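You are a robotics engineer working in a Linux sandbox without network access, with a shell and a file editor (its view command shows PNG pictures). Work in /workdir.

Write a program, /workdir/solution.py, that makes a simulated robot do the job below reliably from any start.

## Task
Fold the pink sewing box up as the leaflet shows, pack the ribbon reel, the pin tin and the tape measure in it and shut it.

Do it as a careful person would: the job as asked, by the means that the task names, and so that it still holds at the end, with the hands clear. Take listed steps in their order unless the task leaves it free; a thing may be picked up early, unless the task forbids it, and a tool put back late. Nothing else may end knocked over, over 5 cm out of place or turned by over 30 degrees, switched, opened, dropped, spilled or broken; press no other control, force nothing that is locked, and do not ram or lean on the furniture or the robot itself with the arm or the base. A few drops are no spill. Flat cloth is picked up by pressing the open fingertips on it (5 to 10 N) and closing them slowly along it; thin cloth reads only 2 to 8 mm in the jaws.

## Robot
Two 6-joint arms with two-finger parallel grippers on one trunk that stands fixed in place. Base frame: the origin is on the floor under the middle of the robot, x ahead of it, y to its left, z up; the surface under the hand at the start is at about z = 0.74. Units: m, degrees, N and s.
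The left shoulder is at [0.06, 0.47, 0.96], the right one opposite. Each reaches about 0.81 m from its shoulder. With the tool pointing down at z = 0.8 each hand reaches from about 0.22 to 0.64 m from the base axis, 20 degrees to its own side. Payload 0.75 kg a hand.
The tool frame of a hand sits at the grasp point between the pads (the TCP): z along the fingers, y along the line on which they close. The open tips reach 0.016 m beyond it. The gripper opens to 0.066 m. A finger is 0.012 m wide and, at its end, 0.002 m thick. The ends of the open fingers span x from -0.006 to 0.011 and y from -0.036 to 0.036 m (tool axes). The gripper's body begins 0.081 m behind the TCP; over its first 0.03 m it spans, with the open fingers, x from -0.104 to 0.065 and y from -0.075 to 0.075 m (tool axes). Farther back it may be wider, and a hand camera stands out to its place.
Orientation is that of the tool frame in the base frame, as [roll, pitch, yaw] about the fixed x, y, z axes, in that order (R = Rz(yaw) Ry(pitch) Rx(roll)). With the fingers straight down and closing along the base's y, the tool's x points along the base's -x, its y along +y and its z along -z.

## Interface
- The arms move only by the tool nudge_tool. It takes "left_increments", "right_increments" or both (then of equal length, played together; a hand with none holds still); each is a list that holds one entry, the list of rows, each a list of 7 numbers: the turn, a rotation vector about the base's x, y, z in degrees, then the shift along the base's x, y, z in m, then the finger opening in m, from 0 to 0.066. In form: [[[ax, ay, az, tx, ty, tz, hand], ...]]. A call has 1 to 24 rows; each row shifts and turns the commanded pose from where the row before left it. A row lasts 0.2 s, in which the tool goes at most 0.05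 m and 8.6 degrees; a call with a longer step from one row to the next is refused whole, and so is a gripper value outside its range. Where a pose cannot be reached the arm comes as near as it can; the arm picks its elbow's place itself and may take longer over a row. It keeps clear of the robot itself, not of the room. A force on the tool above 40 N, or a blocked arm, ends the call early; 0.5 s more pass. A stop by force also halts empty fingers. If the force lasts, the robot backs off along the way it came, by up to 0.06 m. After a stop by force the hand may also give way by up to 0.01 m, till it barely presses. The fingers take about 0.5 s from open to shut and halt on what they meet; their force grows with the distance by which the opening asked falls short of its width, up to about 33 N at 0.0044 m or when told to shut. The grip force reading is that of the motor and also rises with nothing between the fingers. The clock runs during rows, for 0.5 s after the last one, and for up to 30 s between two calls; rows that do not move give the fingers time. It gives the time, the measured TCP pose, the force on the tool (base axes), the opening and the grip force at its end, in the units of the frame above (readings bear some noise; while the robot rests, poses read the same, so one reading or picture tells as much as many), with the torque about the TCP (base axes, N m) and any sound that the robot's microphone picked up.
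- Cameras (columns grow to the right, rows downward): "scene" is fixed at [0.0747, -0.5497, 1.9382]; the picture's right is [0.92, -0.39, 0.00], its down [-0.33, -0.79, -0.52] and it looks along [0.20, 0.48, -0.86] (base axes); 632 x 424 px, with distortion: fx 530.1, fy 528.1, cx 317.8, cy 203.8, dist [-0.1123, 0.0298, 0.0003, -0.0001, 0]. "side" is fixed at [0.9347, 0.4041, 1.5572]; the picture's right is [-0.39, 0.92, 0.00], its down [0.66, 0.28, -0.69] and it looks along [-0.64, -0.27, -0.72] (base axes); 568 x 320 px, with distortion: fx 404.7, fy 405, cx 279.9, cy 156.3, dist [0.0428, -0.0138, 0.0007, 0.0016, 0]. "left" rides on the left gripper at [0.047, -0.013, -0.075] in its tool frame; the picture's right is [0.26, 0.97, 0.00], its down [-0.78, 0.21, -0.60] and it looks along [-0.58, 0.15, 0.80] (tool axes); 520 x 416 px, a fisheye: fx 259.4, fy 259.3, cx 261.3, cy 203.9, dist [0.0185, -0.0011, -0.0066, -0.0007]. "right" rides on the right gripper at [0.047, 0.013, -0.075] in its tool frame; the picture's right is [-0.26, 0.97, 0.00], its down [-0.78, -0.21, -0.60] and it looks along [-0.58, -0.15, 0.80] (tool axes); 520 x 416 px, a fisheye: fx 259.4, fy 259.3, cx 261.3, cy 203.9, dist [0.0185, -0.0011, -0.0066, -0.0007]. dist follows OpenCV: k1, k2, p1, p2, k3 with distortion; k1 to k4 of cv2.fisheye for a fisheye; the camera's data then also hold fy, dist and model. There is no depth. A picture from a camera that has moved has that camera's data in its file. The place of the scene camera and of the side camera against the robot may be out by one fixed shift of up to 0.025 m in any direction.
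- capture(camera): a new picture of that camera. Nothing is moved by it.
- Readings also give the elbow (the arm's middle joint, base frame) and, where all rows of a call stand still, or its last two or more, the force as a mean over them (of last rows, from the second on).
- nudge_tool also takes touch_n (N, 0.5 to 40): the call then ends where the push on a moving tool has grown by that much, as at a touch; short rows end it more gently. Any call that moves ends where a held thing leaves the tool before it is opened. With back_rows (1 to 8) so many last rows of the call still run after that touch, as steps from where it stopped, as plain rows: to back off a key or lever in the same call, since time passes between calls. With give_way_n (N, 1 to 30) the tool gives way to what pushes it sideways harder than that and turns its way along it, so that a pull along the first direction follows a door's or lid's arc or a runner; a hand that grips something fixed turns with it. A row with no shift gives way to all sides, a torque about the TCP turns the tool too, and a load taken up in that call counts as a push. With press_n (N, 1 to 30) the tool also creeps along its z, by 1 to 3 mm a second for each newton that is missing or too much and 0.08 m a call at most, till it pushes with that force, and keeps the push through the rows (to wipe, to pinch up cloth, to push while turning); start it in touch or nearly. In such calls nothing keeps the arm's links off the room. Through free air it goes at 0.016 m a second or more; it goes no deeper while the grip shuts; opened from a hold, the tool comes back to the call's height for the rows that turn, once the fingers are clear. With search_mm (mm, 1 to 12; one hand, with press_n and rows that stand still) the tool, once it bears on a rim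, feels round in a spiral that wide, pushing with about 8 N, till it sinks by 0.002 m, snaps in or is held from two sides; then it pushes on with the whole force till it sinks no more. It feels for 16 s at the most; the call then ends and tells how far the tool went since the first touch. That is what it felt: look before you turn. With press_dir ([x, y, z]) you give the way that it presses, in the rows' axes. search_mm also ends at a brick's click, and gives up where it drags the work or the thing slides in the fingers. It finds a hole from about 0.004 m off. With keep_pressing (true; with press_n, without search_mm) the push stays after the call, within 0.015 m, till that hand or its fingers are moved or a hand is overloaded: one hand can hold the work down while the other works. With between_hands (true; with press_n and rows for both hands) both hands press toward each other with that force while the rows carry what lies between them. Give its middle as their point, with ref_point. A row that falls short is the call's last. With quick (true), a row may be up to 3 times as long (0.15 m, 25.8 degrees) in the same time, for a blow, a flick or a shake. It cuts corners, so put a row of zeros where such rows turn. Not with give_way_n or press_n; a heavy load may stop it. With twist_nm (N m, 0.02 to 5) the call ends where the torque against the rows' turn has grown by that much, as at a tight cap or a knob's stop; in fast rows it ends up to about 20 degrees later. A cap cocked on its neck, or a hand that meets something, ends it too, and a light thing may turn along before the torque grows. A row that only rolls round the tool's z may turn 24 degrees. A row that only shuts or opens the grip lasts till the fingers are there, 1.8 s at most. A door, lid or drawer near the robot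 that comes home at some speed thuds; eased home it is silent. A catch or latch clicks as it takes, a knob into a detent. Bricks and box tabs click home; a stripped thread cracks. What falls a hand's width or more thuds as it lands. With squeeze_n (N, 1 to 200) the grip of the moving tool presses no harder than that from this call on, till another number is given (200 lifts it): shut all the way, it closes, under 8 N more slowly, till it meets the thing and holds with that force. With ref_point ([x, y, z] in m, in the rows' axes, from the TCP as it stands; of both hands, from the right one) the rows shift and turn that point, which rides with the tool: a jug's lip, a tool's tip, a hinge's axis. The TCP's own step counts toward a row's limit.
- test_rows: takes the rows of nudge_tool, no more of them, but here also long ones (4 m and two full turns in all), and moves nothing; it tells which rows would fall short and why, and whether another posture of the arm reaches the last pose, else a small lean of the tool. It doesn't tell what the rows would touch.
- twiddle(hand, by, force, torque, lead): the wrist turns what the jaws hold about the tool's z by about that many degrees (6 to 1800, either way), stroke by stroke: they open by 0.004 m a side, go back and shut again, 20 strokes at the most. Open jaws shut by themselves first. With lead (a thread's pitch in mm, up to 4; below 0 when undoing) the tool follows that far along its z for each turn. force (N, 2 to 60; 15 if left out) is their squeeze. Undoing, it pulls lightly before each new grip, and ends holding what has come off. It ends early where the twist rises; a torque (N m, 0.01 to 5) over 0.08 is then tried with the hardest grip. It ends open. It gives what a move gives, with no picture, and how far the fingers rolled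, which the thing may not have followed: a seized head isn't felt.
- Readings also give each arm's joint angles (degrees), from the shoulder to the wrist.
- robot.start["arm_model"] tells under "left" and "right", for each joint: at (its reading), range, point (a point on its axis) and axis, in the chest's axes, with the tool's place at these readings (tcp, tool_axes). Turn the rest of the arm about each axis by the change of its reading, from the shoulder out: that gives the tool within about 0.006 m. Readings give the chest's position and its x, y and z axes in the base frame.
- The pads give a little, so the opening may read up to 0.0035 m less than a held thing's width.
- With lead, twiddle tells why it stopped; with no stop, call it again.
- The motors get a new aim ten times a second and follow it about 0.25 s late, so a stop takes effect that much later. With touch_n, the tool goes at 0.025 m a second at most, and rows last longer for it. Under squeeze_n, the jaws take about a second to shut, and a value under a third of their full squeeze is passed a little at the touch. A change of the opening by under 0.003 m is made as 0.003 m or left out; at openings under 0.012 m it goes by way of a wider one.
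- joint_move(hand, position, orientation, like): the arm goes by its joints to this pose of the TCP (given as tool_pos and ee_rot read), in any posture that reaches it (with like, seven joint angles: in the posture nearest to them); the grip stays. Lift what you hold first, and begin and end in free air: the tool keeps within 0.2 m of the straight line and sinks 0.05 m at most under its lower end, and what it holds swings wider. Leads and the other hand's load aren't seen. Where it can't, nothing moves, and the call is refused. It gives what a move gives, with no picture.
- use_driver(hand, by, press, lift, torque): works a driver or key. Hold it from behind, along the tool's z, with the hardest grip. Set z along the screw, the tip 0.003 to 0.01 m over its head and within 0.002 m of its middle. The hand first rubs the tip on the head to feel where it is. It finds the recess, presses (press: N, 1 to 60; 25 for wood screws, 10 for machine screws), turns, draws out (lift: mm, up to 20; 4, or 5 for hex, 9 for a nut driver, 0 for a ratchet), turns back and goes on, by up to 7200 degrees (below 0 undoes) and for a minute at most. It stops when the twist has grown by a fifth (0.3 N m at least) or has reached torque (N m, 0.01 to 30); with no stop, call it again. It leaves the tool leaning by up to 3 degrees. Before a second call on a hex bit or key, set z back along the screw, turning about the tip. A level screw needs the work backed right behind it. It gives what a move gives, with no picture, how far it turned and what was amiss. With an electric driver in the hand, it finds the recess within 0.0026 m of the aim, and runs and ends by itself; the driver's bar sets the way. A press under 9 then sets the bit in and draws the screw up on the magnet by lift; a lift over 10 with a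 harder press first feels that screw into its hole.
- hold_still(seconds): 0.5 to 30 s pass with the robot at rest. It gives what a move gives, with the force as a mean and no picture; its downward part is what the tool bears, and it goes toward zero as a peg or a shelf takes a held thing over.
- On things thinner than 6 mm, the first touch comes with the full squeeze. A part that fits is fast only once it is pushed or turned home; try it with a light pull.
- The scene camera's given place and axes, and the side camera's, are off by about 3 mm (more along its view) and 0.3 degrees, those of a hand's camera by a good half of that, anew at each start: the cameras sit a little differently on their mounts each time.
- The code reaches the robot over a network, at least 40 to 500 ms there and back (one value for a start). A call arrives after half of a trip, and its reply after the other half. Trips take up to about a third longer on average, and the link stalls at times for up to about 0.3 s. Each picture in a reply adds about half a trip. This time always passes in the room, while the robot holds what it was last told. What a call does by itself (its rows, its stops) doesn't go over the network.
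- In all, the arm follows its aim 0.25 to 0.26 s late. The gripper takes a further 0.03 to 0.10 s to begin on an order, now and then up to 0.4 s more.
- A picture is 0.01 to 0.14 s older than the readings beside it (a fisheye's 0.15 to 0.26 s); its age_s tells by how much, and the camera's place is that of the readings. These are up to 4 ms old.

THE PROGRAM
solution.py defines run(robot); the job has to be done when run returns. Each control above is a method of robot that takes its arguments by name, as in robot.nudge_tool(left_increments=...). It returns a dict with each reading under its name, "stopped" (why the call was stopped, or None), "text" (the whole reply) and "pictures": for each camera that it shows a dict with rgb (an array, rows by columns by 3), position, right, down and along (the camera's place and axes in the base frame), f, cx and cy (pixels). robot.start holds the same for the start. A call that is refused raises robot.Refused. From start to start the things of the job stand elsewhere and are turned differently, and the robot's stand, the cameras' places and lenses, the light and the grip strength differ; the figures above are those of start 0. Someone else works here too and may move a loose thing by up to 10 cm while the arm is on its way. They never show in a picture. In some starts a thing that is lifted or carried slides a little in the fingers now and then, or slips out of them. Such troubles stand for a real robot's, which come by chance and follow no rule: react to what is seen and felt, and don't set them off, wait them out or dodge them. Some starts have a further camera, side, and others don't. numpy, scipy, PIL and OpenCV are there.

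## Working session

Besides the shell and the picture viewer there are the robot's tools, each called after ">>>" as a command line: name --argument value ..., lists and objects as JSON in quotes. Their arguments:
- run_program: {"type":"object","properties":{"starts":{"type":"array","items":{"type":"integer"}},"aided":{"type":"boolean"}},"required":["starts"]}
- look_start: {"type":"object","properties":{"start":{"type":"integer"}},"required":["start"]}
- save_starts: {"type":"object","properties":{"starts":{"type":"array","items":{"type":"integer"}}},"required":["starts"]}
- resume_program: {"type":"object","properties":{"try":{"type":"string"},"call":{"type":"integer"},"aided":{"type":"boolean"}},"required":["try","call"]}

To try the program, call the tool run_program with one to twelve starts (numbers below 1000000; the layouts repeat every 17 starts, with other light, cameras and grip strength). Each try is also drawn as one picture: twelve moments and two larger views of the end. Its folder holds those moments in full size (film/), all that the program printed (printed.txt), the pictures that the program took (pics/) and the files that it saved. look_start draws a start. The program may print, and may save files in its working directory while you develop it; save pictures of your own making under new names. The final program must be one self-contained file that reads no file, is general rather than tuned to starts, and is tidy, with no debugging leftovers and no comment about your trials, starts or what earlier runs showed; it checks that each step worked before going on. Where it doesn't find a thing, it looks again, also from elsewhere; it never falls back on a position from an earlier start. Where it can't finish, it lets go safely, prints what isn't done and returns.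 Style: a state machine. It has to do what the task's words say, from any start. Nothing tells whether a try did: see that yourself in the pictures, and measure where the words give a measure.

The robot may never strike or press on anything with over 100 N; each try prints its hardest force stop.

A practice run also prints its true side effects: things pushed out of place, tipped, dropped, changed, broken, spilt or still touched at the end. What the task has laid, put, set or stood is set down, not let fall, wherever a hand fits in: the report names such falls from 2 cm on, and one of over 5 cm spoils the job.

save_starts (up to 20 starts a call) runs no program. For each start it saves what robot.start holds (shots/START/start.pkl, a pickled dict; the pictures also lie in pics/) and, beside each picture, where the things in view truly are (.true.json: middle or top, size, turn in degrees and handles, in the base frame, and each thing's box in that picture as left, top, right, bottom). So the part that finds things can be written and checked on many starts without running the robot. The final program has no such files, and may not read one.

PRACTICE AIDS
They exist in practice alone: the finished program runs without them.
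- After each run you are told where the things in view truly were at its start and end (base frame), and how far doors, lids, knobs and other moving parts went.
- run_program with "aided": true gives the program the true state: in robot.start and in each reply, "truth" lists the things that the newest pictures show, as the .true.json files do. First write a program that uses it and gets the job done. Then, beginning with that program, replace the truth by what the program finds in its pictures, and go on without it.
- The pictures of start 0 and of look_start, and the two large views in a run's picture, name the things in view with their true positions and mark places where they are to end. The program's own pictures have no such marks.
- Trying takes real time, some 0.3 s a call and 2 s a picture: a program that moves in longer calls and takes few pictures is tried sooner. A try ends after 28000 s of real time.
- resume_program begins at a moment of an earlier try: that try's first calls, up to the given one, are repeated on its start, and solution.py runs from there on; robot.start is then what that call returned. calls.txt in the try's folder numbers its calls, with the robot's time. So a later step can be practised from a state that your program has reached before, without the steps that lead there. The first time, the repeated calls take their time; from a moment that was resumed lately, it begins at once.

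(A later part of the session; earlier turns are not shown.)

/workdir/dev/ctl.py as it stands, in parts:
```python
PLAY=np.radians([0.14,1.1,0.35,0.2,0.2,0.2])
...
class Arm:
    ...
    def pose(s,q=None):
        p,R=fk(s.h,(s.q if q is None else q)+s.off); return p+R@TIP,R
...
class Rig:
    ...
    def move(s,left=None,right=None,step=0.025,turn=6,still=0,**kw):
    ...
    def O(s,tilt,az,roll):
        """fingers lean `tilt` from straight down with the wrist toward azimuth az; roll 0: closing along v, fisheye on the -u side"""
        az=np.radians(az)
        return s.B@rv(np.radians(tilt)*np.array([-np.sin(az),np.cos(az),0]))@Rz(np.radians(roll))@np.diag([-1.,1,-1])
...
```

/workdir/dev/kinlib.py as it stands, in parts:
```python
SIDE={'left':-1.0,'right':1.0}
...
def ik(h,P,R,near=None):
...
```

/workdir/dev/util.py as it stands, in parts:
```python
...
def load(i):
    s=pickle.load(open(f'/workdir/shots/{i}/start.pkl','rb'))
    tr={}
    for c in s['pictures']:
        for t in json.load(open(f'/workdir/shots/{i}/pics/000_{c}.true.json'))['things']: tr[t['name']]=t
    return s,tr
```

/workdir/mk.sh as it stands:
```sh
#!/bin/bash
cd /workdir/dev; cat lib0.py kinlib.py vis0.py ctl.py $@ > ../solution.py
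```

```bash
cd /workdir && cat dev/vis0.py dev/ctl.py && cat dev/e4.py && cat sheet.py
```

```text
from scipy.ndimage import map_coordinates
def project(cam,P,pose=None):
    o,C=pose if pose is not None else cam_pose(cam)
    x,y,z=np.moveaxis((np.asarray(P,float)-o)@C,-1,0); k=cam['dist']
    if cam['model']=='fisheye':
        r=np.hypot(x,y)+1e-12; t=np.arctan2(r,z); t2=t*t
        td=t*(1+t2*(k[0]+t2*(k[1]+t2*(k[2]+t2*k[3])))); a=x/r*td; b=y/r*td; bad=t>1.3
    else:
        a=x/z; b=y/z; r2=a*a+b*b; g=1+r2*(k[0]+r2*(k[1]+r2*k[4]))
        a,b=a*g+2*k[2]*a*b+k[3]*(r2+2*a*a), b*g+k[2]*(r2+2*b*b)+2*k[3]*a*b; bad=(z<=0)|(r2>1.2)
    uv=np.stack([cam['cx']+cam['f']*a,cam['cy']+cam['fy']*b],-1); uv[bad]=-1e4
    return uv
def cam_pose(cam):
    C=np.stack([cam['right'],cam['down'],cam['along']],1).astype(float); u,_,vt=np.linalg.svd(C)
    return np.array(cam['position'],float),u@vt
def pinkness(cam):
    if 'm' not in cam:
        c=cv2.GaussianBlur(cam['rgb'].astype(np.float32),(0,0),0.7)+3
        cam['m']=np.log(c[...,0]*c[...,2]/c[...,1]**2); cam['v']=c.max(2); cam['bg']=np.log(c[...,2]/c[...,1]); cam['lg']=np.log(c[...,0])
    return cam['m']
def sample(img,uv,cval=0): return map_coordinates(img,[uv[...,1],uv[...,0]],order=1,cval=cval)
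HALF=[(0,-200.5),(33,-200.5),(33,-203.3),(68.5,-203.3),(68.5,-200.2),(86.8,-200),(89.3,-153),(95,-152.6),(129.5,-152.6),(139.4,-133),(139.4,-94),(141,-93),(141,93),(139,94),(139,130),(129,150),(95,150),(90,151),(104,160),(113,170),(121,183),(126.5,197),(126.5,307),(86,323.5),(81,329),(70,370.5),(0,370.5)]
def outline_points(half,step=0.005):
    H=np.array(half)/1000; poly=np.vstack([H,H[::-1]*[-1,1]]); P=[];N=[]
    for a,b in zip(poly[:-1],poly[1:]):
        L=np.linalg.norm(b-a)
        if L<0.012: continue
        t=(b-a)/L
        for s in np.linspace(0.004,L-0.004,max(1,int(L/step))): P.append([*(a+s*t),0]); N.append([t[1],-t[0],0])
    return np.array(P),np.array(N)
def fit_flat(cam,pose,P,N,ranges=(30,30,20,12,6,4,3,3)):
    m=pinkness(cam); o,C=pose
    for rng in ranges:
        Q=P.copy(); Q[:,2]=np.where(((o-P)*N).sum(1)>0,0.002,0.003)
        uv=project(cam,Q,(o,C)); T=np.cross([0,0,1],N)
        t=project(cam,Q+1e-3*T,(o,C))-uv; n=np.c_[t[:,1],-t[:,0]]; n/=np.linalg.norm(n,axis=1)[:,None]+1e-9
        n*=np.sign(((project(cam,Q+1e-3*N,(o,C))-uv)*n).sum(1))[:,None]
        s=np.arange(-rng-3,rng+3.01,0.5); pts=uv[:,None]+s[None,:,None]*n[:,None]
        M=sample(m,pts); Vv=sample(cam['v'],pts)
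        ins,out=M[:,:-12],M[:,12:]; ok=(ins>0.2)&(out<0.05)&(Vv[:,:-12]>55)&(Vv[:,12:]>55)
        gr=(M[:,4:-8]-M[:,8:-4])*ok; k=gr.argmax(1); i=np.arange(len(P)); good=gr[i,k]>0.1
        w=np.maximum(gr-0.6*gr[i,k][:,None],0)*(np.abs(np.arange(gr.shape[1])-k[:,None])<5); d=(w*s[6:-6]).sum(1)/(w.sum(1)+1e-9)
        if good.sum()<20: return (o,C),0,99
        tgt=uv+d[:,None]*n; Qg,ng,tg=Q[good],n[good],tgt[good]
        for it in range(4):
            u0=project(cam,Qg,(o,C)); r=((tg-u0)*ng).sum(1); J=[]
            for j in range(6):
                e=np.zeros(6); e[j]=1e-5; J.append(((project(cam,Qg,(o+e[:3],rv(e[3:])@C))-u0)*ng).sum(1)/1e-5)
            J=np.array(J).T; sc=max(0.4,1.5*np.median(np.abs(r))); W=1/(1+(r/sc)**2)
            dx=np.linalg.solve(J.T@(J*W[:,None])+np.diag([1e3]*3+[50]*3)*sc**2,J.T@(W*r)); o=o+dx[:3]; C=rv(dx[3:])@C
    k=np.abs(r)<1.0; cam['obs']=(Qg[k],ng[k],tg[k])
    return (o,C),int((np.abs(r)<1.2).sum()),float(np.median(np.abs(r)))
def box_pose(t):
    return np.array([t['centre'][0],t['centre'][1],0.74]),Rz(np.radians(t['yaw']))

CREASES=[((-85,96.5),(85,96.5)),((-80,146.2),(80,146.2)),((-75,329),(75,329)),((-25,-96.5),(25,-96.5))]+[((k*a[0],a[1]),(k*b[0],b[1])) for k in (1,-1) for a,b in [((91.5,-85),(91.5,85)),((86,160),(86,318)),((100,93.2),(135,93.2)),((100,-93.2),(135,-93.2))]]
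PLAY=np.radians([0.14,1.1,0.35,0.2,0.2,0.2])
STIFF=np.array([94.,265.,227.,60.,60.,40.])
TIP=np.array([0,0,0.016])
_out=open('out.txt','w')
def P_(*a):
    print(*a,file=_out); _out.flush()
class Arm:
    def __init__(s,h,rep):
        s.h=h; s.off=np.zeros(6); s.q=qread(rep,h); s.cmd=fk(h,s.q); s.qc=s.q.copy(); s.s=np.zeros(6); s.b=np.zeros(6)
        s.qt=s.q.copy(); s.F=np.zeros(3); s.grip=float(np.clip(rep[h+'_opening'],0,0.066))
    def pose(s,q=None):
        p,R=fk(s.h,(s.q if q is None else q)+s.off); return p+R@TIP,R
    def goal(s): return s.pose(s.qt)
    def resync(s): s.cmd=fk(s.h,s.q); s.qc=s.q.copy(); s.qt=s.q.copy(); s.s=np.zeros(6); s.b=np.zeros(6); s.F=np.zeros(3)
    def solve(s,p,R,near=None):
        q=ik(s.h,p-R@TIP,R,(s.qt if near is None else near)+s.off)
        if q is None: raise RuntimeError(f'{s.h} out of reach {p}')
        return q-s.off
    def plan(s,ways,step,turn):
        p,R=s.goal(); F=s.F; qt=s.qt; st=s.s.copy(); qm=s.q.copy() if not F.any() else s.qt.copy(); cp,cR=s.cmd; g=s.grip; out=[]
        for w in ways:
            p2=w.get('p',p); R2=w.get('R',R); F2=np.asarray(w.get('F',F),float); g0=g; g=w.get('g',g); a=logm(R2@R.T)
            n=max(1,w.get('n',1),int(np.ceil(max(np.linalg.norm(p2-p)/w.get('step',step),np.degrees(np.linalg.norm(a))/turn)-1e-6)))
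            for k in range(1,n+1):
                t=k/n; qt=s.solve(p+t*(p2-p),rv(t*a)@R,qt); Fk=F+t*(F2-F)
                d=qt-qm; dead=np.radians(0.04); mv=np.abs(d)>dead; st=np.where(mv,np.sign(d),st); qm=np.where(mv,qt,qm)
                qc=qt+PLAY*st+s.b+jac(s.h,qt)[:3].T@Fk/STIFF; np_,nR=fk(s.h,qc)
                dp=np_-cp; da=np.degrees(logm(nR@cR.T)); m=int(np.ceil(max(np.linalg.norm(dp)/0.049,np.linalg.norm(da)/8.5,1e-9)))
                for i in range(m): out.append(([float(x) for x in (*(da/m),*(dp/m),g0+(g-g0)*t)],qt,st,Fk,qc,(np_,nR)))
                cp,cR=np_,nR
            p,R,F=p2,R2,F2
        return out
class Rig:
    def __init__(s,robot):
        s.r=robot; s.last=robot.start; s.log=[]; s.truth={}; s.note(robot.start)
        s.arm={h:Arm(h,s.last) for h in ('left','right')}
    def note(s,rep):
        for t in rep.get('truth',[]) or []: s.truth[t['name']]=t
    def move(s,left=None,right=None,step=0.025,turn=6,still=0,**kw):
        pl={h:s.arm[h].plan(w,step,turn) for h,w in (('left',left),('right',right)) if w}
        n=max(len(r) for r in pl.values())+still
        for r in pl.values(): r+=[([0.]*6+[r[-1][0][6]],*r[-1][1:])]*(n-len(r))
        for i in range(0,n,24):
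            rep=s.r.nudge_tool(**{h+'_increments':[[x[0] for x in r[i:i+24]]] for h,r in pl.items()},**kw)
            s.last=rep; s.note(rep)
            for h,r in pl.items():
                a=s.arm[h]; row,a.qt,a.s,a.F,a.qc,a.cmd=r[i:i+24][-1]; a.grip=row[6]
            for h,a in s.arm.items(): a.q=qread(rep,h)
            tail=rep['text'].split('chest axes')[1].split('\n',1)[1:]
            tail=[t for t in (tail[0].split('\n') if tail else []) if not t.startswith('stops so far')]
            if tail: P_('   TEXT',tail)
            if rep['stopped']:
                for h in pl: s.arm[h].resync()
                break
        return rep
    def learn(s,h):
        a=s.arm[h]; a.b=a.qc-a.q-PLAY*a.s; a.qt=a.qt.copy()
    def go(s,left=None,right=None,**kw):
        s.move(left,right,still=1,**kw); hs=[h for h,w in (('left',left),('right',right)) if w]
        for it in range(2):
            bad=[]
            for h in hs:
                s.learn(h); a=s.arm[h]
                if np.linalg.norm(a.pose()[0]-a.goal()[0])>0.0012: bad.append(h)
            if not bad: break
            s.move(**{h:[{}] for h in bad},still=1)
    def show(s,tag,hands=('left','right')):
        for h in hands:
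            a=s.arm[h]; p,R=a.pose(); c,C=a.goal(); B=s.B
            P_(f"{tag} t={s.last['time_s']} {h[0]} p",np.round(B.T@(p-s.c)*1000,1),'err',np.round(B.T@(p-c)*1000,1),np.round(np.degrees(logm(R@C.T)),1),'F',np.round(B.T@s.last[h+'_wrist_force'],1),'q',np.degrees(a.q).round().astype(int),'o',s.last[h+'_opening'])
    def snap(s,cam,tag=''):
        rep=s.r.capture(camera=cam); s.note(rep)
        s.log.append(dict(tag=tag,cam=cam,pic=rep['pictures'][cam],last={k:v for k,v in s.last.items() if k not in('pictures','arm_model')},truth=rep.get('truth'),off={h:a.off for h,a in s.arm.items()}))
        return rep
    def save(s): pickle.dump(s.log,open('log.pkl','wb'))
    def angles(s,tag=''):
        b=s.truth['pink sewing box']
        P_('  ',tag,{''.join(w[0] for w in n[16:].split())+('d' if n.endswith('lid') else ''):round(t['now']) for n,t in s.truth.items() if 'now' in t and abs(t['now'])>0.5},b['centre'],b['yaw'],b['tilt'])
    def boxframe(s): s.c,s.B=box_pose(s.truth['pink sewing box'])
    def W(s,u,v,z): return s.c+s.B@np.array([u,v,z])/1000
    def O(s,tilt,az,roll):
        """fingers lean `tilt` from straight down with the wrist toward azimuth az; roll 0: closing along v, fisheye on the -u side"""
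        az=np.radians(az)
        return s.B@rv(np.radians(tilt)*np.array([-np.sin(az),np.cos(az),0]))@Rz(np.radians(roll))@np.diag([-1.,1,-1])
OFF9={'left':np.radians([-0.07,-0.34,0.16,0.93,-0.6,1.8]),'right':np.radians([0.27,-0.58,0.86,-1.54,-0.9,2.34])}

def at(p,R,y=0,x=0): return dict(p=p-R@np.array([x,y,0])/1000,R=R)
def run(robot):
    g=Rig(robot); g.boxframe(); W,O=g.W,g.O; B=g.B
    for h in OFF9: g.arm[h].off=OFF9[h]
    def side(sg,lean,top):
        R=B@Ry(np.radians(sg*lean))@B.T@O(30,-90,90)
        y=33*np.sign((R[:,1]@B[:,0])*sg)
        x=6*np.sign(-R[2,0])
        def f(u,z,**k): return dict(at(W(sg*u,-40,z),R,y,x),**k)
        g.go(right=[f(152,70,g=0.066),f(152,12)]); g.show('pre',['right'])
        g.move(right=[f(152,-1,step=0.004)],still=2); g.show('down',['right'])
        g.move(right=[f(138,-1,step=0.004)],still=2); g.show('in',['right']); g.angles(); g.snap('right','in')
        for th,r in [(10,46.5),(20,46),(35,45),(50,40),(70,35),(90,35)]+[(t,35) for t in top]:
            a=np.radians(th); g.move(right=[f(91.5+r*np.cos(a)+1.5*np.sin(a),r*np.sin(a),step=0.004)],still=1); g.show(f'th{th}',['right']); g.angles()
            if th in (20,70): g.snap('right',f'th{th}')
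            if th>=90:
                g.move(right=[f(135,35,step=0.01)],still=3); g.angles('released'); g.snap('right',f'rel{th}')
        g.move(right=[f(140,90)])
    try:
        g.go(left=[dict(p=W(0,70,100),R=O(35,90,0),g=0),dict(p=W(0,70,12))]); g.move(left=[dict(p=W(0,70,3),step=0.004),dict(F=[0,0,-10],n=2)],still=2); g.show('hold',['left'])
        side(1,15,(110,130,150))
        side(-1,15,(135,))
        g.snap('scene'); robot.hold_still(seconds=10); g.snap('side'); g.angles('later')
    finally: g.save()
import sys,pickle,cv2,numpy as np,glob
run=sorted(glob.glob('/workdir/runs/*'+(sys.argv[1] if sys.argv[1]!='-' else '')+'*'))[-1]; log=pickle.load(open(run+'/log.pkl','rb'))
sel=eval(sys.argv[2]) if len(sys.argv)>2 else range(len(log)); n=int(sys.argv[3]) if len(sys.argv)>3 else 3
ims=[]
for i in sel:
    if i>=len(log): continue
    l=log[i]; im=np.zeros((424,632,3),np.uint8); a=l['pic']['rgb']; im[:a.shape[0],:a.shape[1]]=(255*(a/255.)**0.8).astype(np.uint8); cv2.putText(im,f"{i} {l['cam']} {l['tag']}",(5,20),0,0.6,(255,255,0),2); ims.append(im)
while len(ims)%n: ims.append(ims[0]*0)
cv2.imwrite('/workdir/v/a.png',np.vstack([np.hstack(ims[i:i+n]) for i in range(0,len(ims),n)])[...,::-1])
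```

View /workdir/start0/pics/000_scene.png

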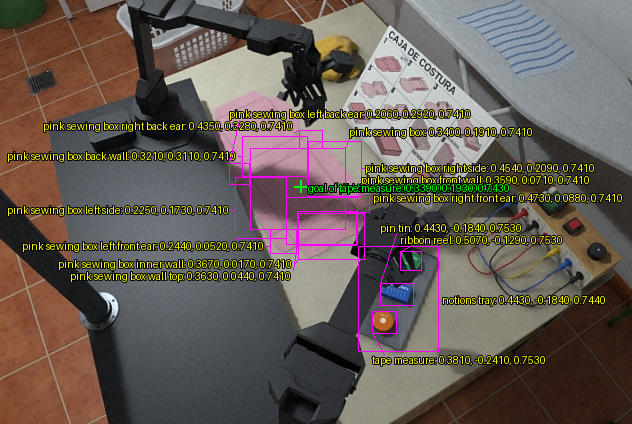

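```bash
cd /workdir && cat dev/util.py && python3 -c "
import sys; sys.path.insert(0,'dev')
from util import *
s,t=load(9)
for k,v in t.items(): print(v)
print(s['text'][:3000])
"; ls v runs runs/*
```

```text
import cv2,numpy as np,json,pickle
def project(cam,P):
    P=np.asarray(P,float); d=P-np.asarray(cam['position'])
    x=d@np.asarray(cam['right']); y=d@np.asarray(cam['down']); z=d@np.asarray(cam['along'])
    k=cam['dist']
    if cam['model']=='fisheye':
        r=np.hypot(x,y)+1e-12; t=np.arctan2(r,z); t2=t*t
        td=t*(1+t2*(k[0]+t2*(k[1]+t2*(k[2]+t2*k[3]))))
        a=x/r*td; b=y/r*td
        bad=t>1.35
    else:
        a=x/z; b=y/z; r2=a*a+b*b; g=1+r2*(k[0]+r2*(k[1]+r2*k[4]))
        a,b=a*g+2*k[2]*a*b+k[3]*(r2+2*a*a), b*g+k[2]*(r2+2*b*b)+2*k[3]*a*b
        bad=(z<=0)|(r2>1.2)
    uv=np.stack([cam['cx']+cam['f']*a,cam['cy']+cam['fy']*b],-1)
    uv[bad]=-1e4
    return uv
def rectify(cam,c,yaw,z,ur,vr,res):
    u=np.arange(ur[0],ur[1],res); v=np.arange(vr[1],vr[0],-res)
    U,V=np.meshgrid(u,v); cs,sn=np.cos(yaw),np.sin(yaw)
    P=np.stack([c[0]+cs*U-sn*V,c[1]+sn*U+cs*V,np.full_like(U,z)],-1)
    uv=project(cam,P).astype(np.float32)
    return cv2.remap(cam['rgb'],uv[...,0],uv[...,1],cv2.INTER_CUBIC)
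def load(i):
    s=pickle.load(open(f'/workdir/shots/{i}/start.pkl','rb'))
    tr={}
    for c in s['pictures']:
        for t in json.load(open(f'/workdir/shots/{i}/pics/000_{c}.true.json'))['things']: tr[t['name']]=t
    return s,tr
{'name': 'pink sewing box', 'centre': [0.355, 0.049, 0.741], 'size': [0.183, 0.193, 0.003], 'yaw': -3.0, 'tilt': 0, 'foot_top_z': [0.74, 0.743], 'box': [264, 170, 304, 194]}
{'name': 'ribbon reel', 'centre': [0.357, -0.297, 0.753], 'size': [0.052, 0.052, 0.019], 'yaw': 52.0, 'tilt': 0, 'foot_top_z': [0.744, 0.763], 'box': [286, 144, 295, 151]}
{'name': 'pink sewing box inside', 'top': [0.355, 0.051, 0.743], 'size': [0.156, 0.156], 'yaw': -3.0}
{'name': 'pin tin', 'centre': [0.432, -0.336, 0.753], 'size': [0.068, 0.044, 0.018], 'yaw': 66.0, 'tilt': 0, 'foot_top_z': [0.744, 0.762], 'box': [273, 139, 284, 148]}
{'name': 'tape measure', 'centre': [0.508, -0.373, 0.753], 'size': [0.055, 0.05, 0.018], 'yaw': 72.0, 'tilt': 0, 'foot_top_z': [0.744, 0.762], 'box': [262, 137, 271, 143]}
{'name': 'notions tray', 'centre': [0.432, -0.336, 0.744], 'size': [0.13, 0.26, 0.009], 'yaw': 62.0, 'tilt': 0, 'foot_top_z': [0.74, 0.749], 'box': [255, 135, 303, 155]}
{'name': 'pink sewing box left side', 'centre': [0.239, 0.055, 0.741], 'moves': 'turns', 'axis': [0.05, 1.0, 0.0], 'pivot': [0.263, 0.054, 0.741], 'now': 0.0, 'shut_open': [90.0, 0.0], 'box': [300, 173, 314, 195]}
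{'name': 'pink sewing box left front ear', 'centre': [0.232, -0.067, 0.741], 'handles': [[0.241, -0.091, 0.741]], 'moves': 'turns', 'axis': [-1.0, 0.05, 0.0], 'pivot': [0.233, -0.038, 0.741], 'now': -0.0, 'shut_open': [90.0, 0.0], 'box': [305, 168, 314, 174]}
{'name': 'pink sewing box front wall', 'centre': [0.348, -0.072, 0.741], 'moves': 'turns', 'axis': [-1.0, 0.05, 0.0], 'pivot': [0.35, -0.047, 0.741], 'now': -0.0, 'shut_open': [90.0, 0.0], 'box': [270, 165, 306, 173]}
{'name': 'pink sewing box wall top', 'centre': [0.347, -0.1, 0.741], 'moves': 'turns', 'axis': [-1.0, 0.05, 0.0], 'pivot': [0.347, -0.096, 0.741], 'now': -0.0, 'shut_open': [90.0, 0.0]}
{'name': 'pink sewing box inner wall', 'centre': [0.346, -0.127, 0.741], 'handles': [[0.345, -0.143, 0.741]], 'moves': 'turns', 'axis': [-1.0, 0.05, 0.0], 'pivot': [0.347, -0.103, 0.741], 'now': 0.0, 'shut_open': [90.0, 0.0], 'box': [273, 160, 306, 168]}
{'name': 'pink sewing box left back ear', 'centre': [0.245, 0.176, 0.741], 'handles': [[0.256, 0.196, 0.741]], 'moves': 'turns', 'axis': [1.0, -0.05, 0.0], 'pivot': [0.243, 0.148, 0.741], 'now': 0.0, 'shut_open': [90.0, 0.0], 'box': [299, 194, 310, 201]}
{'name': 'pink sewing box back wall', 'centre': [0.361, 0.17, 0.741], 'moves': 'turns', 'axis': [1.0, -0.05, 0.0], 'pivot': [0.359, 0.146, 0.741], 'now': -0.0, 'shut_open': [90.0, 0.0], 'box': [261, 191, 300, 200]}
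{'name': 'pink sewing box right side', 'centre': [0.471, 0.043, 0.741], 'moves': 'turns', 'axis': [-0.05, -1.0, 0.0], 'pivot': [0.446, 0.044, 0.741], 'now': 0.0, 'shut_open': [90.0, 0.0], 'box': [254, 170, 270, 191]}
{'name': 'pink sewing box right front ear', 'centre': [0.464, -0.079, 0.741], 'handles': [[0.459, -0.102, 0.741]], 'moves': 'turns', 'axis': [-1.0, 0.05, 0.0], 'pivot': [0.466, -0.05, 0.741], 'now': -0.0, 'shut_open': [90.0, 0.0], 'box': [261, 164, 272, 170]}
{'name': 'pink sewing box right back ear', 'centre': [0.476, 0.164, 0.741], 'handles': [[0.473, 0.185, 0.741]], 'moves': 'turns', 'axis': [1.0, -0.05, 0.0], 'pivot': [0.476, 0.136, 0.741], 'now': 0.0, 'shut_open': [90.0, 0.0], 'box': [252, 190, 263, 197]}
time_s: 0.0
left_tool_pos: [0.2899, 0.0044, 1.033]
left_ee_rot: [179.2, -0.4, -180.0]
left_wrist_force: [1.0, 1.0, -0.2]
left_moment: [-0.03, -0.02, -0.02]
left_opening: 0.066
left_grip_force: 0.2
left_joint angles: [63.7, 37.9, 0.0, 38.0, 0.0, 105.0, 63.6]
left_elbow: [0.162, 0.262, 1.1599]
right_tool_pos: [0.3482, -0.3313, 0.9951]
right_ee_rot: [-179.8, -0.7, -179.9]
right_wrist_force: [-0.4, -0.4, -0.1]
right_moment: [0.01, -0.01, 0.0]
right_opening: 0.066
right_grip_force: 0.0
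right_joint angles: [25.6, -5.5, 0.0, 108.9, 0.1, 77.3, 25.5]
right_elbow: [0.088, -0.4568, 1.264]
chest position: [0.0001, 0.0001, 0.9601]
chest axes: [[1.0, 0.0, 0.0], [0.0, 1.0, 0.0], [0.0, 0.0, 1.0]]
runs:
002_start9
003_start15
003_start26
003_start9
004_start9
005_start9

runs/002_start9:
calls.txt
film
film.png
log.pkl
pics
printed.txt
solution.py

runs/003_start15:
calls.txt
data.pkl
film
film.png
log.pkl
pics
printed.txt
solution.py

runs/003_start26:
calls.txt
data.pkl
film
film.png
log.pkl
pics
printed.txt
solution.py

runs/003_start9:
calls.txt
data.pkl
film
film.png
log.pkl
pics
printed.txt
solution.py

runs/004_start9:
calls.txt
film
film.png
log.pkl
out.txt
pics
printed.txt
solution.py

runs/005_start9:
calls.txt
film
film.png
log.pkl
out.txt
pics
printed.txt
solution.py

v:
a.png
all_a.png
all_b.png
all_left.png
leaf.png
rect.png
s0_left.png
s0_right.png
s0_scene.png
s0_side.png
```

View /workdir/v/leaf.png

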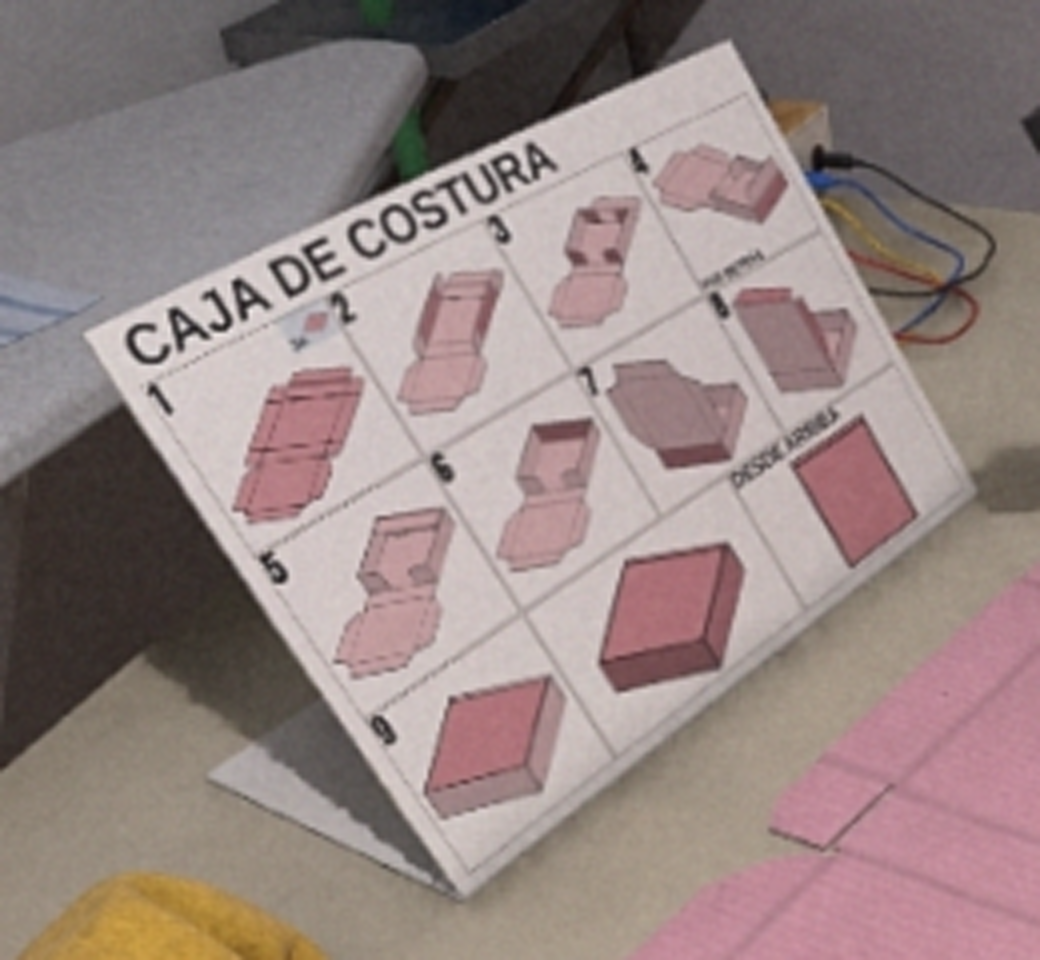

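View /workdir/runs/005_start9/film.png

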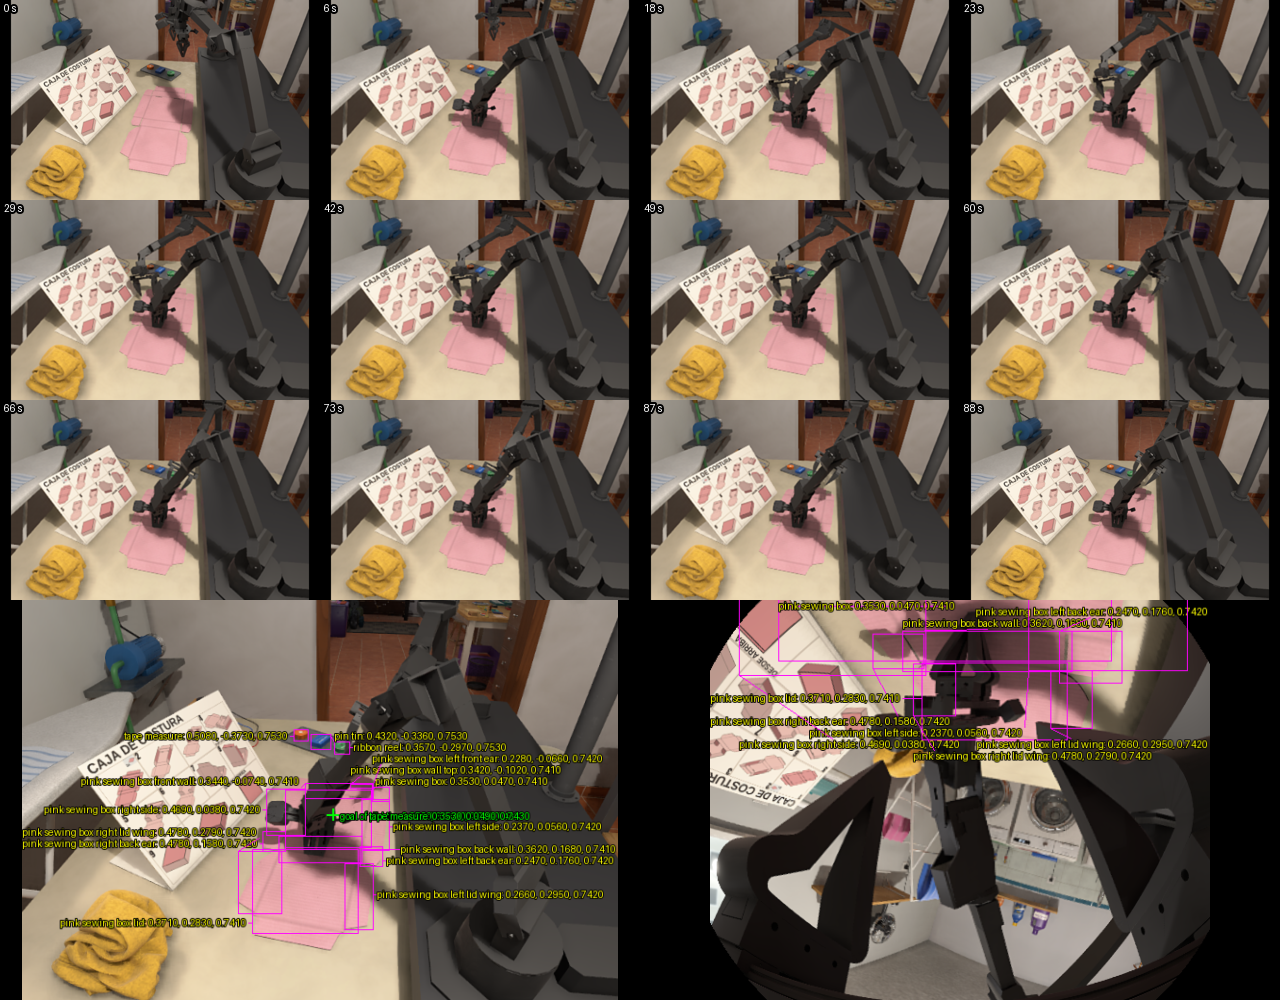

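```bash
cd /workdir && cat runs/005_start9/out.txt; cat runs/005_start9/calls.txt | head -40
```

```text
hold t=7.5 l p [ 1.8 68.9  4.1] err [ 1.8 -1.1  1.1] [-0.2 -0.3  0. ] F [-8.4  5.8 19.1] q [ 37  35 112  69  31 -30] o 0.0
pre t=14.0 r p [120.4 -35.1  20.2] err [-0.5 -0.3 -3.2] [-0.5  0.2  0.2] F [-18.5 -16.4   4.5] q [ 39  67  38  36  68 -58] o 0.066
down t=15.8 r p [122.7 -33.5  16.5] err [1.8 1.3 6.1] [ 0.5 -0.2  0.1] F [-9.2 -9.8  8.3] q [ 38  68  38  37  67 -59] o 0.0654
in t=17.6 r p [115.2 -35.4  16.4] err [ 8.3 -0.6  5.9] [ 0.8 -0.9 -0.2] F [20.2 13.8 -2.4] q [ 39  64  45  38  63 -61] o 0.066
    {} [0.355, 0.048, 0.741] -3.0 0
th10 t=19.0 r p [111.4 -36.3  16.7] err [ 4.9 -1.5 -2.8] [-0.1 -0.6 -0.1] F [19.8 16.8 -6.4] q [ 39  64  46  37  64 -60] o 0.066
    {} [0.355, 0.048, 0.741] -3.0 0
th20 t=20.4 r p [109.6 -38.5  19.2] err [ 5.5 -3.7 -8. ] [-0.6  0.3 -0.2] F [18.2 13.4 -8.2] q [ 39  64  46  37  65 -60] o 0.066
    {'rs': 3} [0.354, 0.047, 0.741] -4.0 0
th35 t=21.9 r p [ 97.8 -34.   31.5] err [-0.3  0.8 -5.7] [-0.1  0.7  0.2] F [17.2 15.6 -6.4] q [ 40  61  49  37  64 -60] o 0.066
    {} [0.353, 0.047, 0.741] -4.0 0
th50 t=23.3 r p [ 86.5 -33.8  36.2] err [-0.8  1.  -5.9] [-0.   0.2  0.3] F [15.6 15.  -5.8] q [ 41  58  54  38  62 -61] o 0.066
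    {} [0.353, 0.047, 0.741] -4.0 0
th70 t=24.8 r p [ 74.3 -33.8  39.4] err [ 0.5  1.  -4.9] [-0.   0.2  0.2] F [15.5 14.6 -4.8] q [ 42  56  58  38  60 -61] o 0.066
    {} [0.353, 0.047, 0.741] -4.0 0
th90 t=26.5 r p [ 61.9 -33.9  43.5] err [-0.   0.9 -2.9] [0.  0.1 0.3] F [14.5 13.9 -5.2] q [ 43  53  62  39  58 -61] o 0.066
    {} [0.353, 0.047, 0.741] -4.0 0
   released {} [0.353, 0.047, 0.741] -4.0 0
th110 t=32.4 r p [ 51.3 -33.1  41.2] err [ 1.4  1.7 -3.1] [-0.2  0.   0.2] F [12.3 13.5 -5.9] q [ 44  52  65  39  56 -62] o 0.066
    {} [0.353, 0.047, 0.741] -4.0 0
   released {} [0.353, 0.047, 0.741] -4.0 0
th130 t=39.0 r p [ 38.3 -33.5  34.8] err [-0.7  1.4 -3.5] [-0.   0.2  0.5] F [12.6 13.3 -5.7] q [ 45  51  68  41  54 -63] o 0.066
    {} [0.353, 0.047, 0.741] -4.0 0
   released {} [0.353, 0.047, 0.741] -4.0 0
th150 t=46.4 r p [ 30.8 -33.2  25.9] err [-0.1  1.6 -3. ] [-0.1 -0.1  0.5] F [11.7 12.7 -5.5] q [ 45  51  70  42  52 -64] o 0.066
    {} [0.353, 0.047, 0.741] -4.0 0
   released {} [0.353, 0.047, 0.741] -4.0 0
pre t=54.9 r p [-117.6  -28.3   83.2] err [ 3.3  6.5 59.7] [ 1.9 -0.3  0.2] F [4.4 7.6 3.9] q [ 72  26 106 -20  14  -1] o 0.0654
down t=55.7 r p [-117.6  -28.2   83.2] err [ 3.3  6.6 72.7] [ 1.9 -0.3  0.2] F [4.7 7.4 3.7] q [ 72  26 106 -20  14  -1] o 0.0654
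in t=57.5 r p [-109.4  -31.    83. ] err [-2.5  3.8 72.5] [ 1.8 -0.6  0.6] F [-3.9 -9.6  2.2] q [ 71  26 106 -18  14  -5] o 0.066
    {} [0.353, 0.047, 0.741] -4.0 0
th10 t=59.0 r p [-100.5  -19.8   96.1] err [ 5.9 15.  76.5] [ 3.4 -2.   0.1] F [ 1.   1.  -4.5] q [ 71  26 104 -21  14  -2] o 0.066
    {} [0.353, 0.047, 0.741] -4.0 0
th20 t=60.4 r p [-92.2 -12.6 105.3] err [11.9 22.2 78.2] [ 4.3 -3.7 -0.2] F [-0.2 -2.9 -2.5] q [ 71  26 103 -25  15   1] o 0.066
    {} [0.353, 0.047, 0.741] -4.0 0
th35 t=61.8 r p [-80.7  -4.8 118.1] err [17.4 30.  80.8] [ 5.2 -5.3 -1. ] F [-1.1 -2.8 -4.7] q [ 70  26 101 -28  16   4] o 0.066
    {} [0.353, 0.047, 0.741] -4.0 0
th50 t=63.2 r p [-64.7  -3.8 125.2] err [22.6 31.  83.1] [ 5.7 -6.3 -1.3] F [-1.  -5.5 -5.1] q [ 68  26  99 -27  16   1] o 0.066
    {} [0.353, 0.047, 0.741] -4.0 0
th70 t=64.8 r p [-49.1 -11.6 122.6] err [24.7 23.2 78.3] [ 5.  -7.1 -2.2] F [ -3.3 -11.2   1.7] q [ 67  27 100 -29  16   1] o 0.066
    {} [0.353, 0.047, 0.741] -4.0 0
th90 t=66.4 r p [-33.4 -11.3 122.9] err [28.5 23.5 76.5] [ 5.  -8.4 -2.6] F [ -3.6 -10.6   2.4] q [ 65  27  99 -30  15   2] o 0.066
    {} [0.353, 0.047, 0.741] -4.0 0
   released {} [0.353, 0.047, 0.741] -4.0 0
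th135 t=72.9 r p [ -6.6 -15.5 109.8] err [30.1 19.4 73.6] [ 4.1 -9.2 -3. ] F [ -4.7 -11.    3. ] q [ 63  30  97 -29  15  -2] o 0.066
    {} [0.353, 0.047, 0.741] -4.0 0
   released {} [0.353, 0.047, 0.741] -4.0 0
   later {} [0.353, 0.047, 0.741] -4.0 0
1 3.6 s nudge_tool
2 4.5 s nudge_tool
3 5.5 s nudge_tool
4 7.5 s nudge_tool
5 12.1 s nudge_tool
6 13.0 s nudge_tool
7 14.0 s nudge_tool
8 15.8 s nudge_tool
9 17.6 s nudge_tool
10 17.6 s capture
11 19.0 s nudge_tool
12 20.4 s nudge_tool
13 20.5 s capture
14 21.9 s nudge_tool
15 23.3 s nudge_tool
16 24.8 s nudge_tool
17 24.9 s capture
18 26.5 s nudge_tool
19 28.7 s nudge_tool
20 28.8 s capture
21 32.4 s nudge_tool
22 34.7 s nudge_tool
23 34.8 s capture
24 39.0 s nudge_tool
25 41.6 s nudge_tool
26 41.8 s capture
27 46.4 s nudge_tool
28 49.2 s nudge_tool
29 49.2 s capture
30 50.4 s nudge_tool
31 53.4 s nudge_tool
32 54.2 s nudge_tool
33 54.9 s nudge_tool
34 55.7 s nudge_tool
35 57.5 s nudge_tool
36 57.6 s capture
37 59.0 s nudge_tool
38 60.4 s nudge_tool
39 60.4 s capture
40 61.8 s nudge_tool
```

```bash
cd /workdir && cat > dev/e5.py <<'EOF'
def run(robot):
    g=Rig(robot); g.c=np.zeros(3); g.B=np.eye(3); rng=np.random.default_rng(1); data=[]
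    PLAY[:]=0
    try:
        for i in range(14):
            ways={}
            for h in ('left','right'):
                s=-SIDE[h]
                while 1:
                    p=np.array([rng.uniform(0.26,0.5),s*rng.uniform(0.0,0.4),rng.uniform(0.88,0.93)])
                    if (i%2==0)==(h=='left'): p[1]=s*rng.uniform(-0.08,0.1)
                    else: p[1]=s*rng.uniform(0.25,0.4); p[0]=rng.uniform(0.28,0.42)
                    R=g.O(rng.uniform(10,45),s*rng.uniform(80,130),rng.uniform(-40,40)+s*-45)
                    q=ik(h,p,R)
                    if q is not None and q[4]>0.4 and q[1]<1.15: break
                ways[h]=[dict(p=p,R=R)]
            g.move(ways['left'],ways['right'],step=0.04,turn=8)
            for k in range(4):
                sg={h:(rng.choice([-1,1],6) if k%2==0 else -sg[h]) for h in ways} if k else {h:rng.choice([-1,1],6) for h in ways}
                q0={h:g.arm[h].q.copy() for h in ways}; w={}
                for h in ways:
                    a=g.arm[h]; p,R=a.pose(a.q+sg[h]*np.radians([1.2,3,2.5,2,2,2])); w[h]=[dict(p=p,R=R,n=4)]
                g.move(w['left'],w['right'],still=1)
                for h in ways: a=g.arm[h]; data.append(dict(h=h,q0=q0[h],q=a.q.copy(),qc=a.qc.copy(),F=g.last[h+'_wrist_force'],M=g.last[h+'_moment'],stop=g.last['stopped']))
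    finally: pickle.dump(data,open('data.pkl','wb'))
EOF
./mk.sh e5.py
```

```text
(no output)
```

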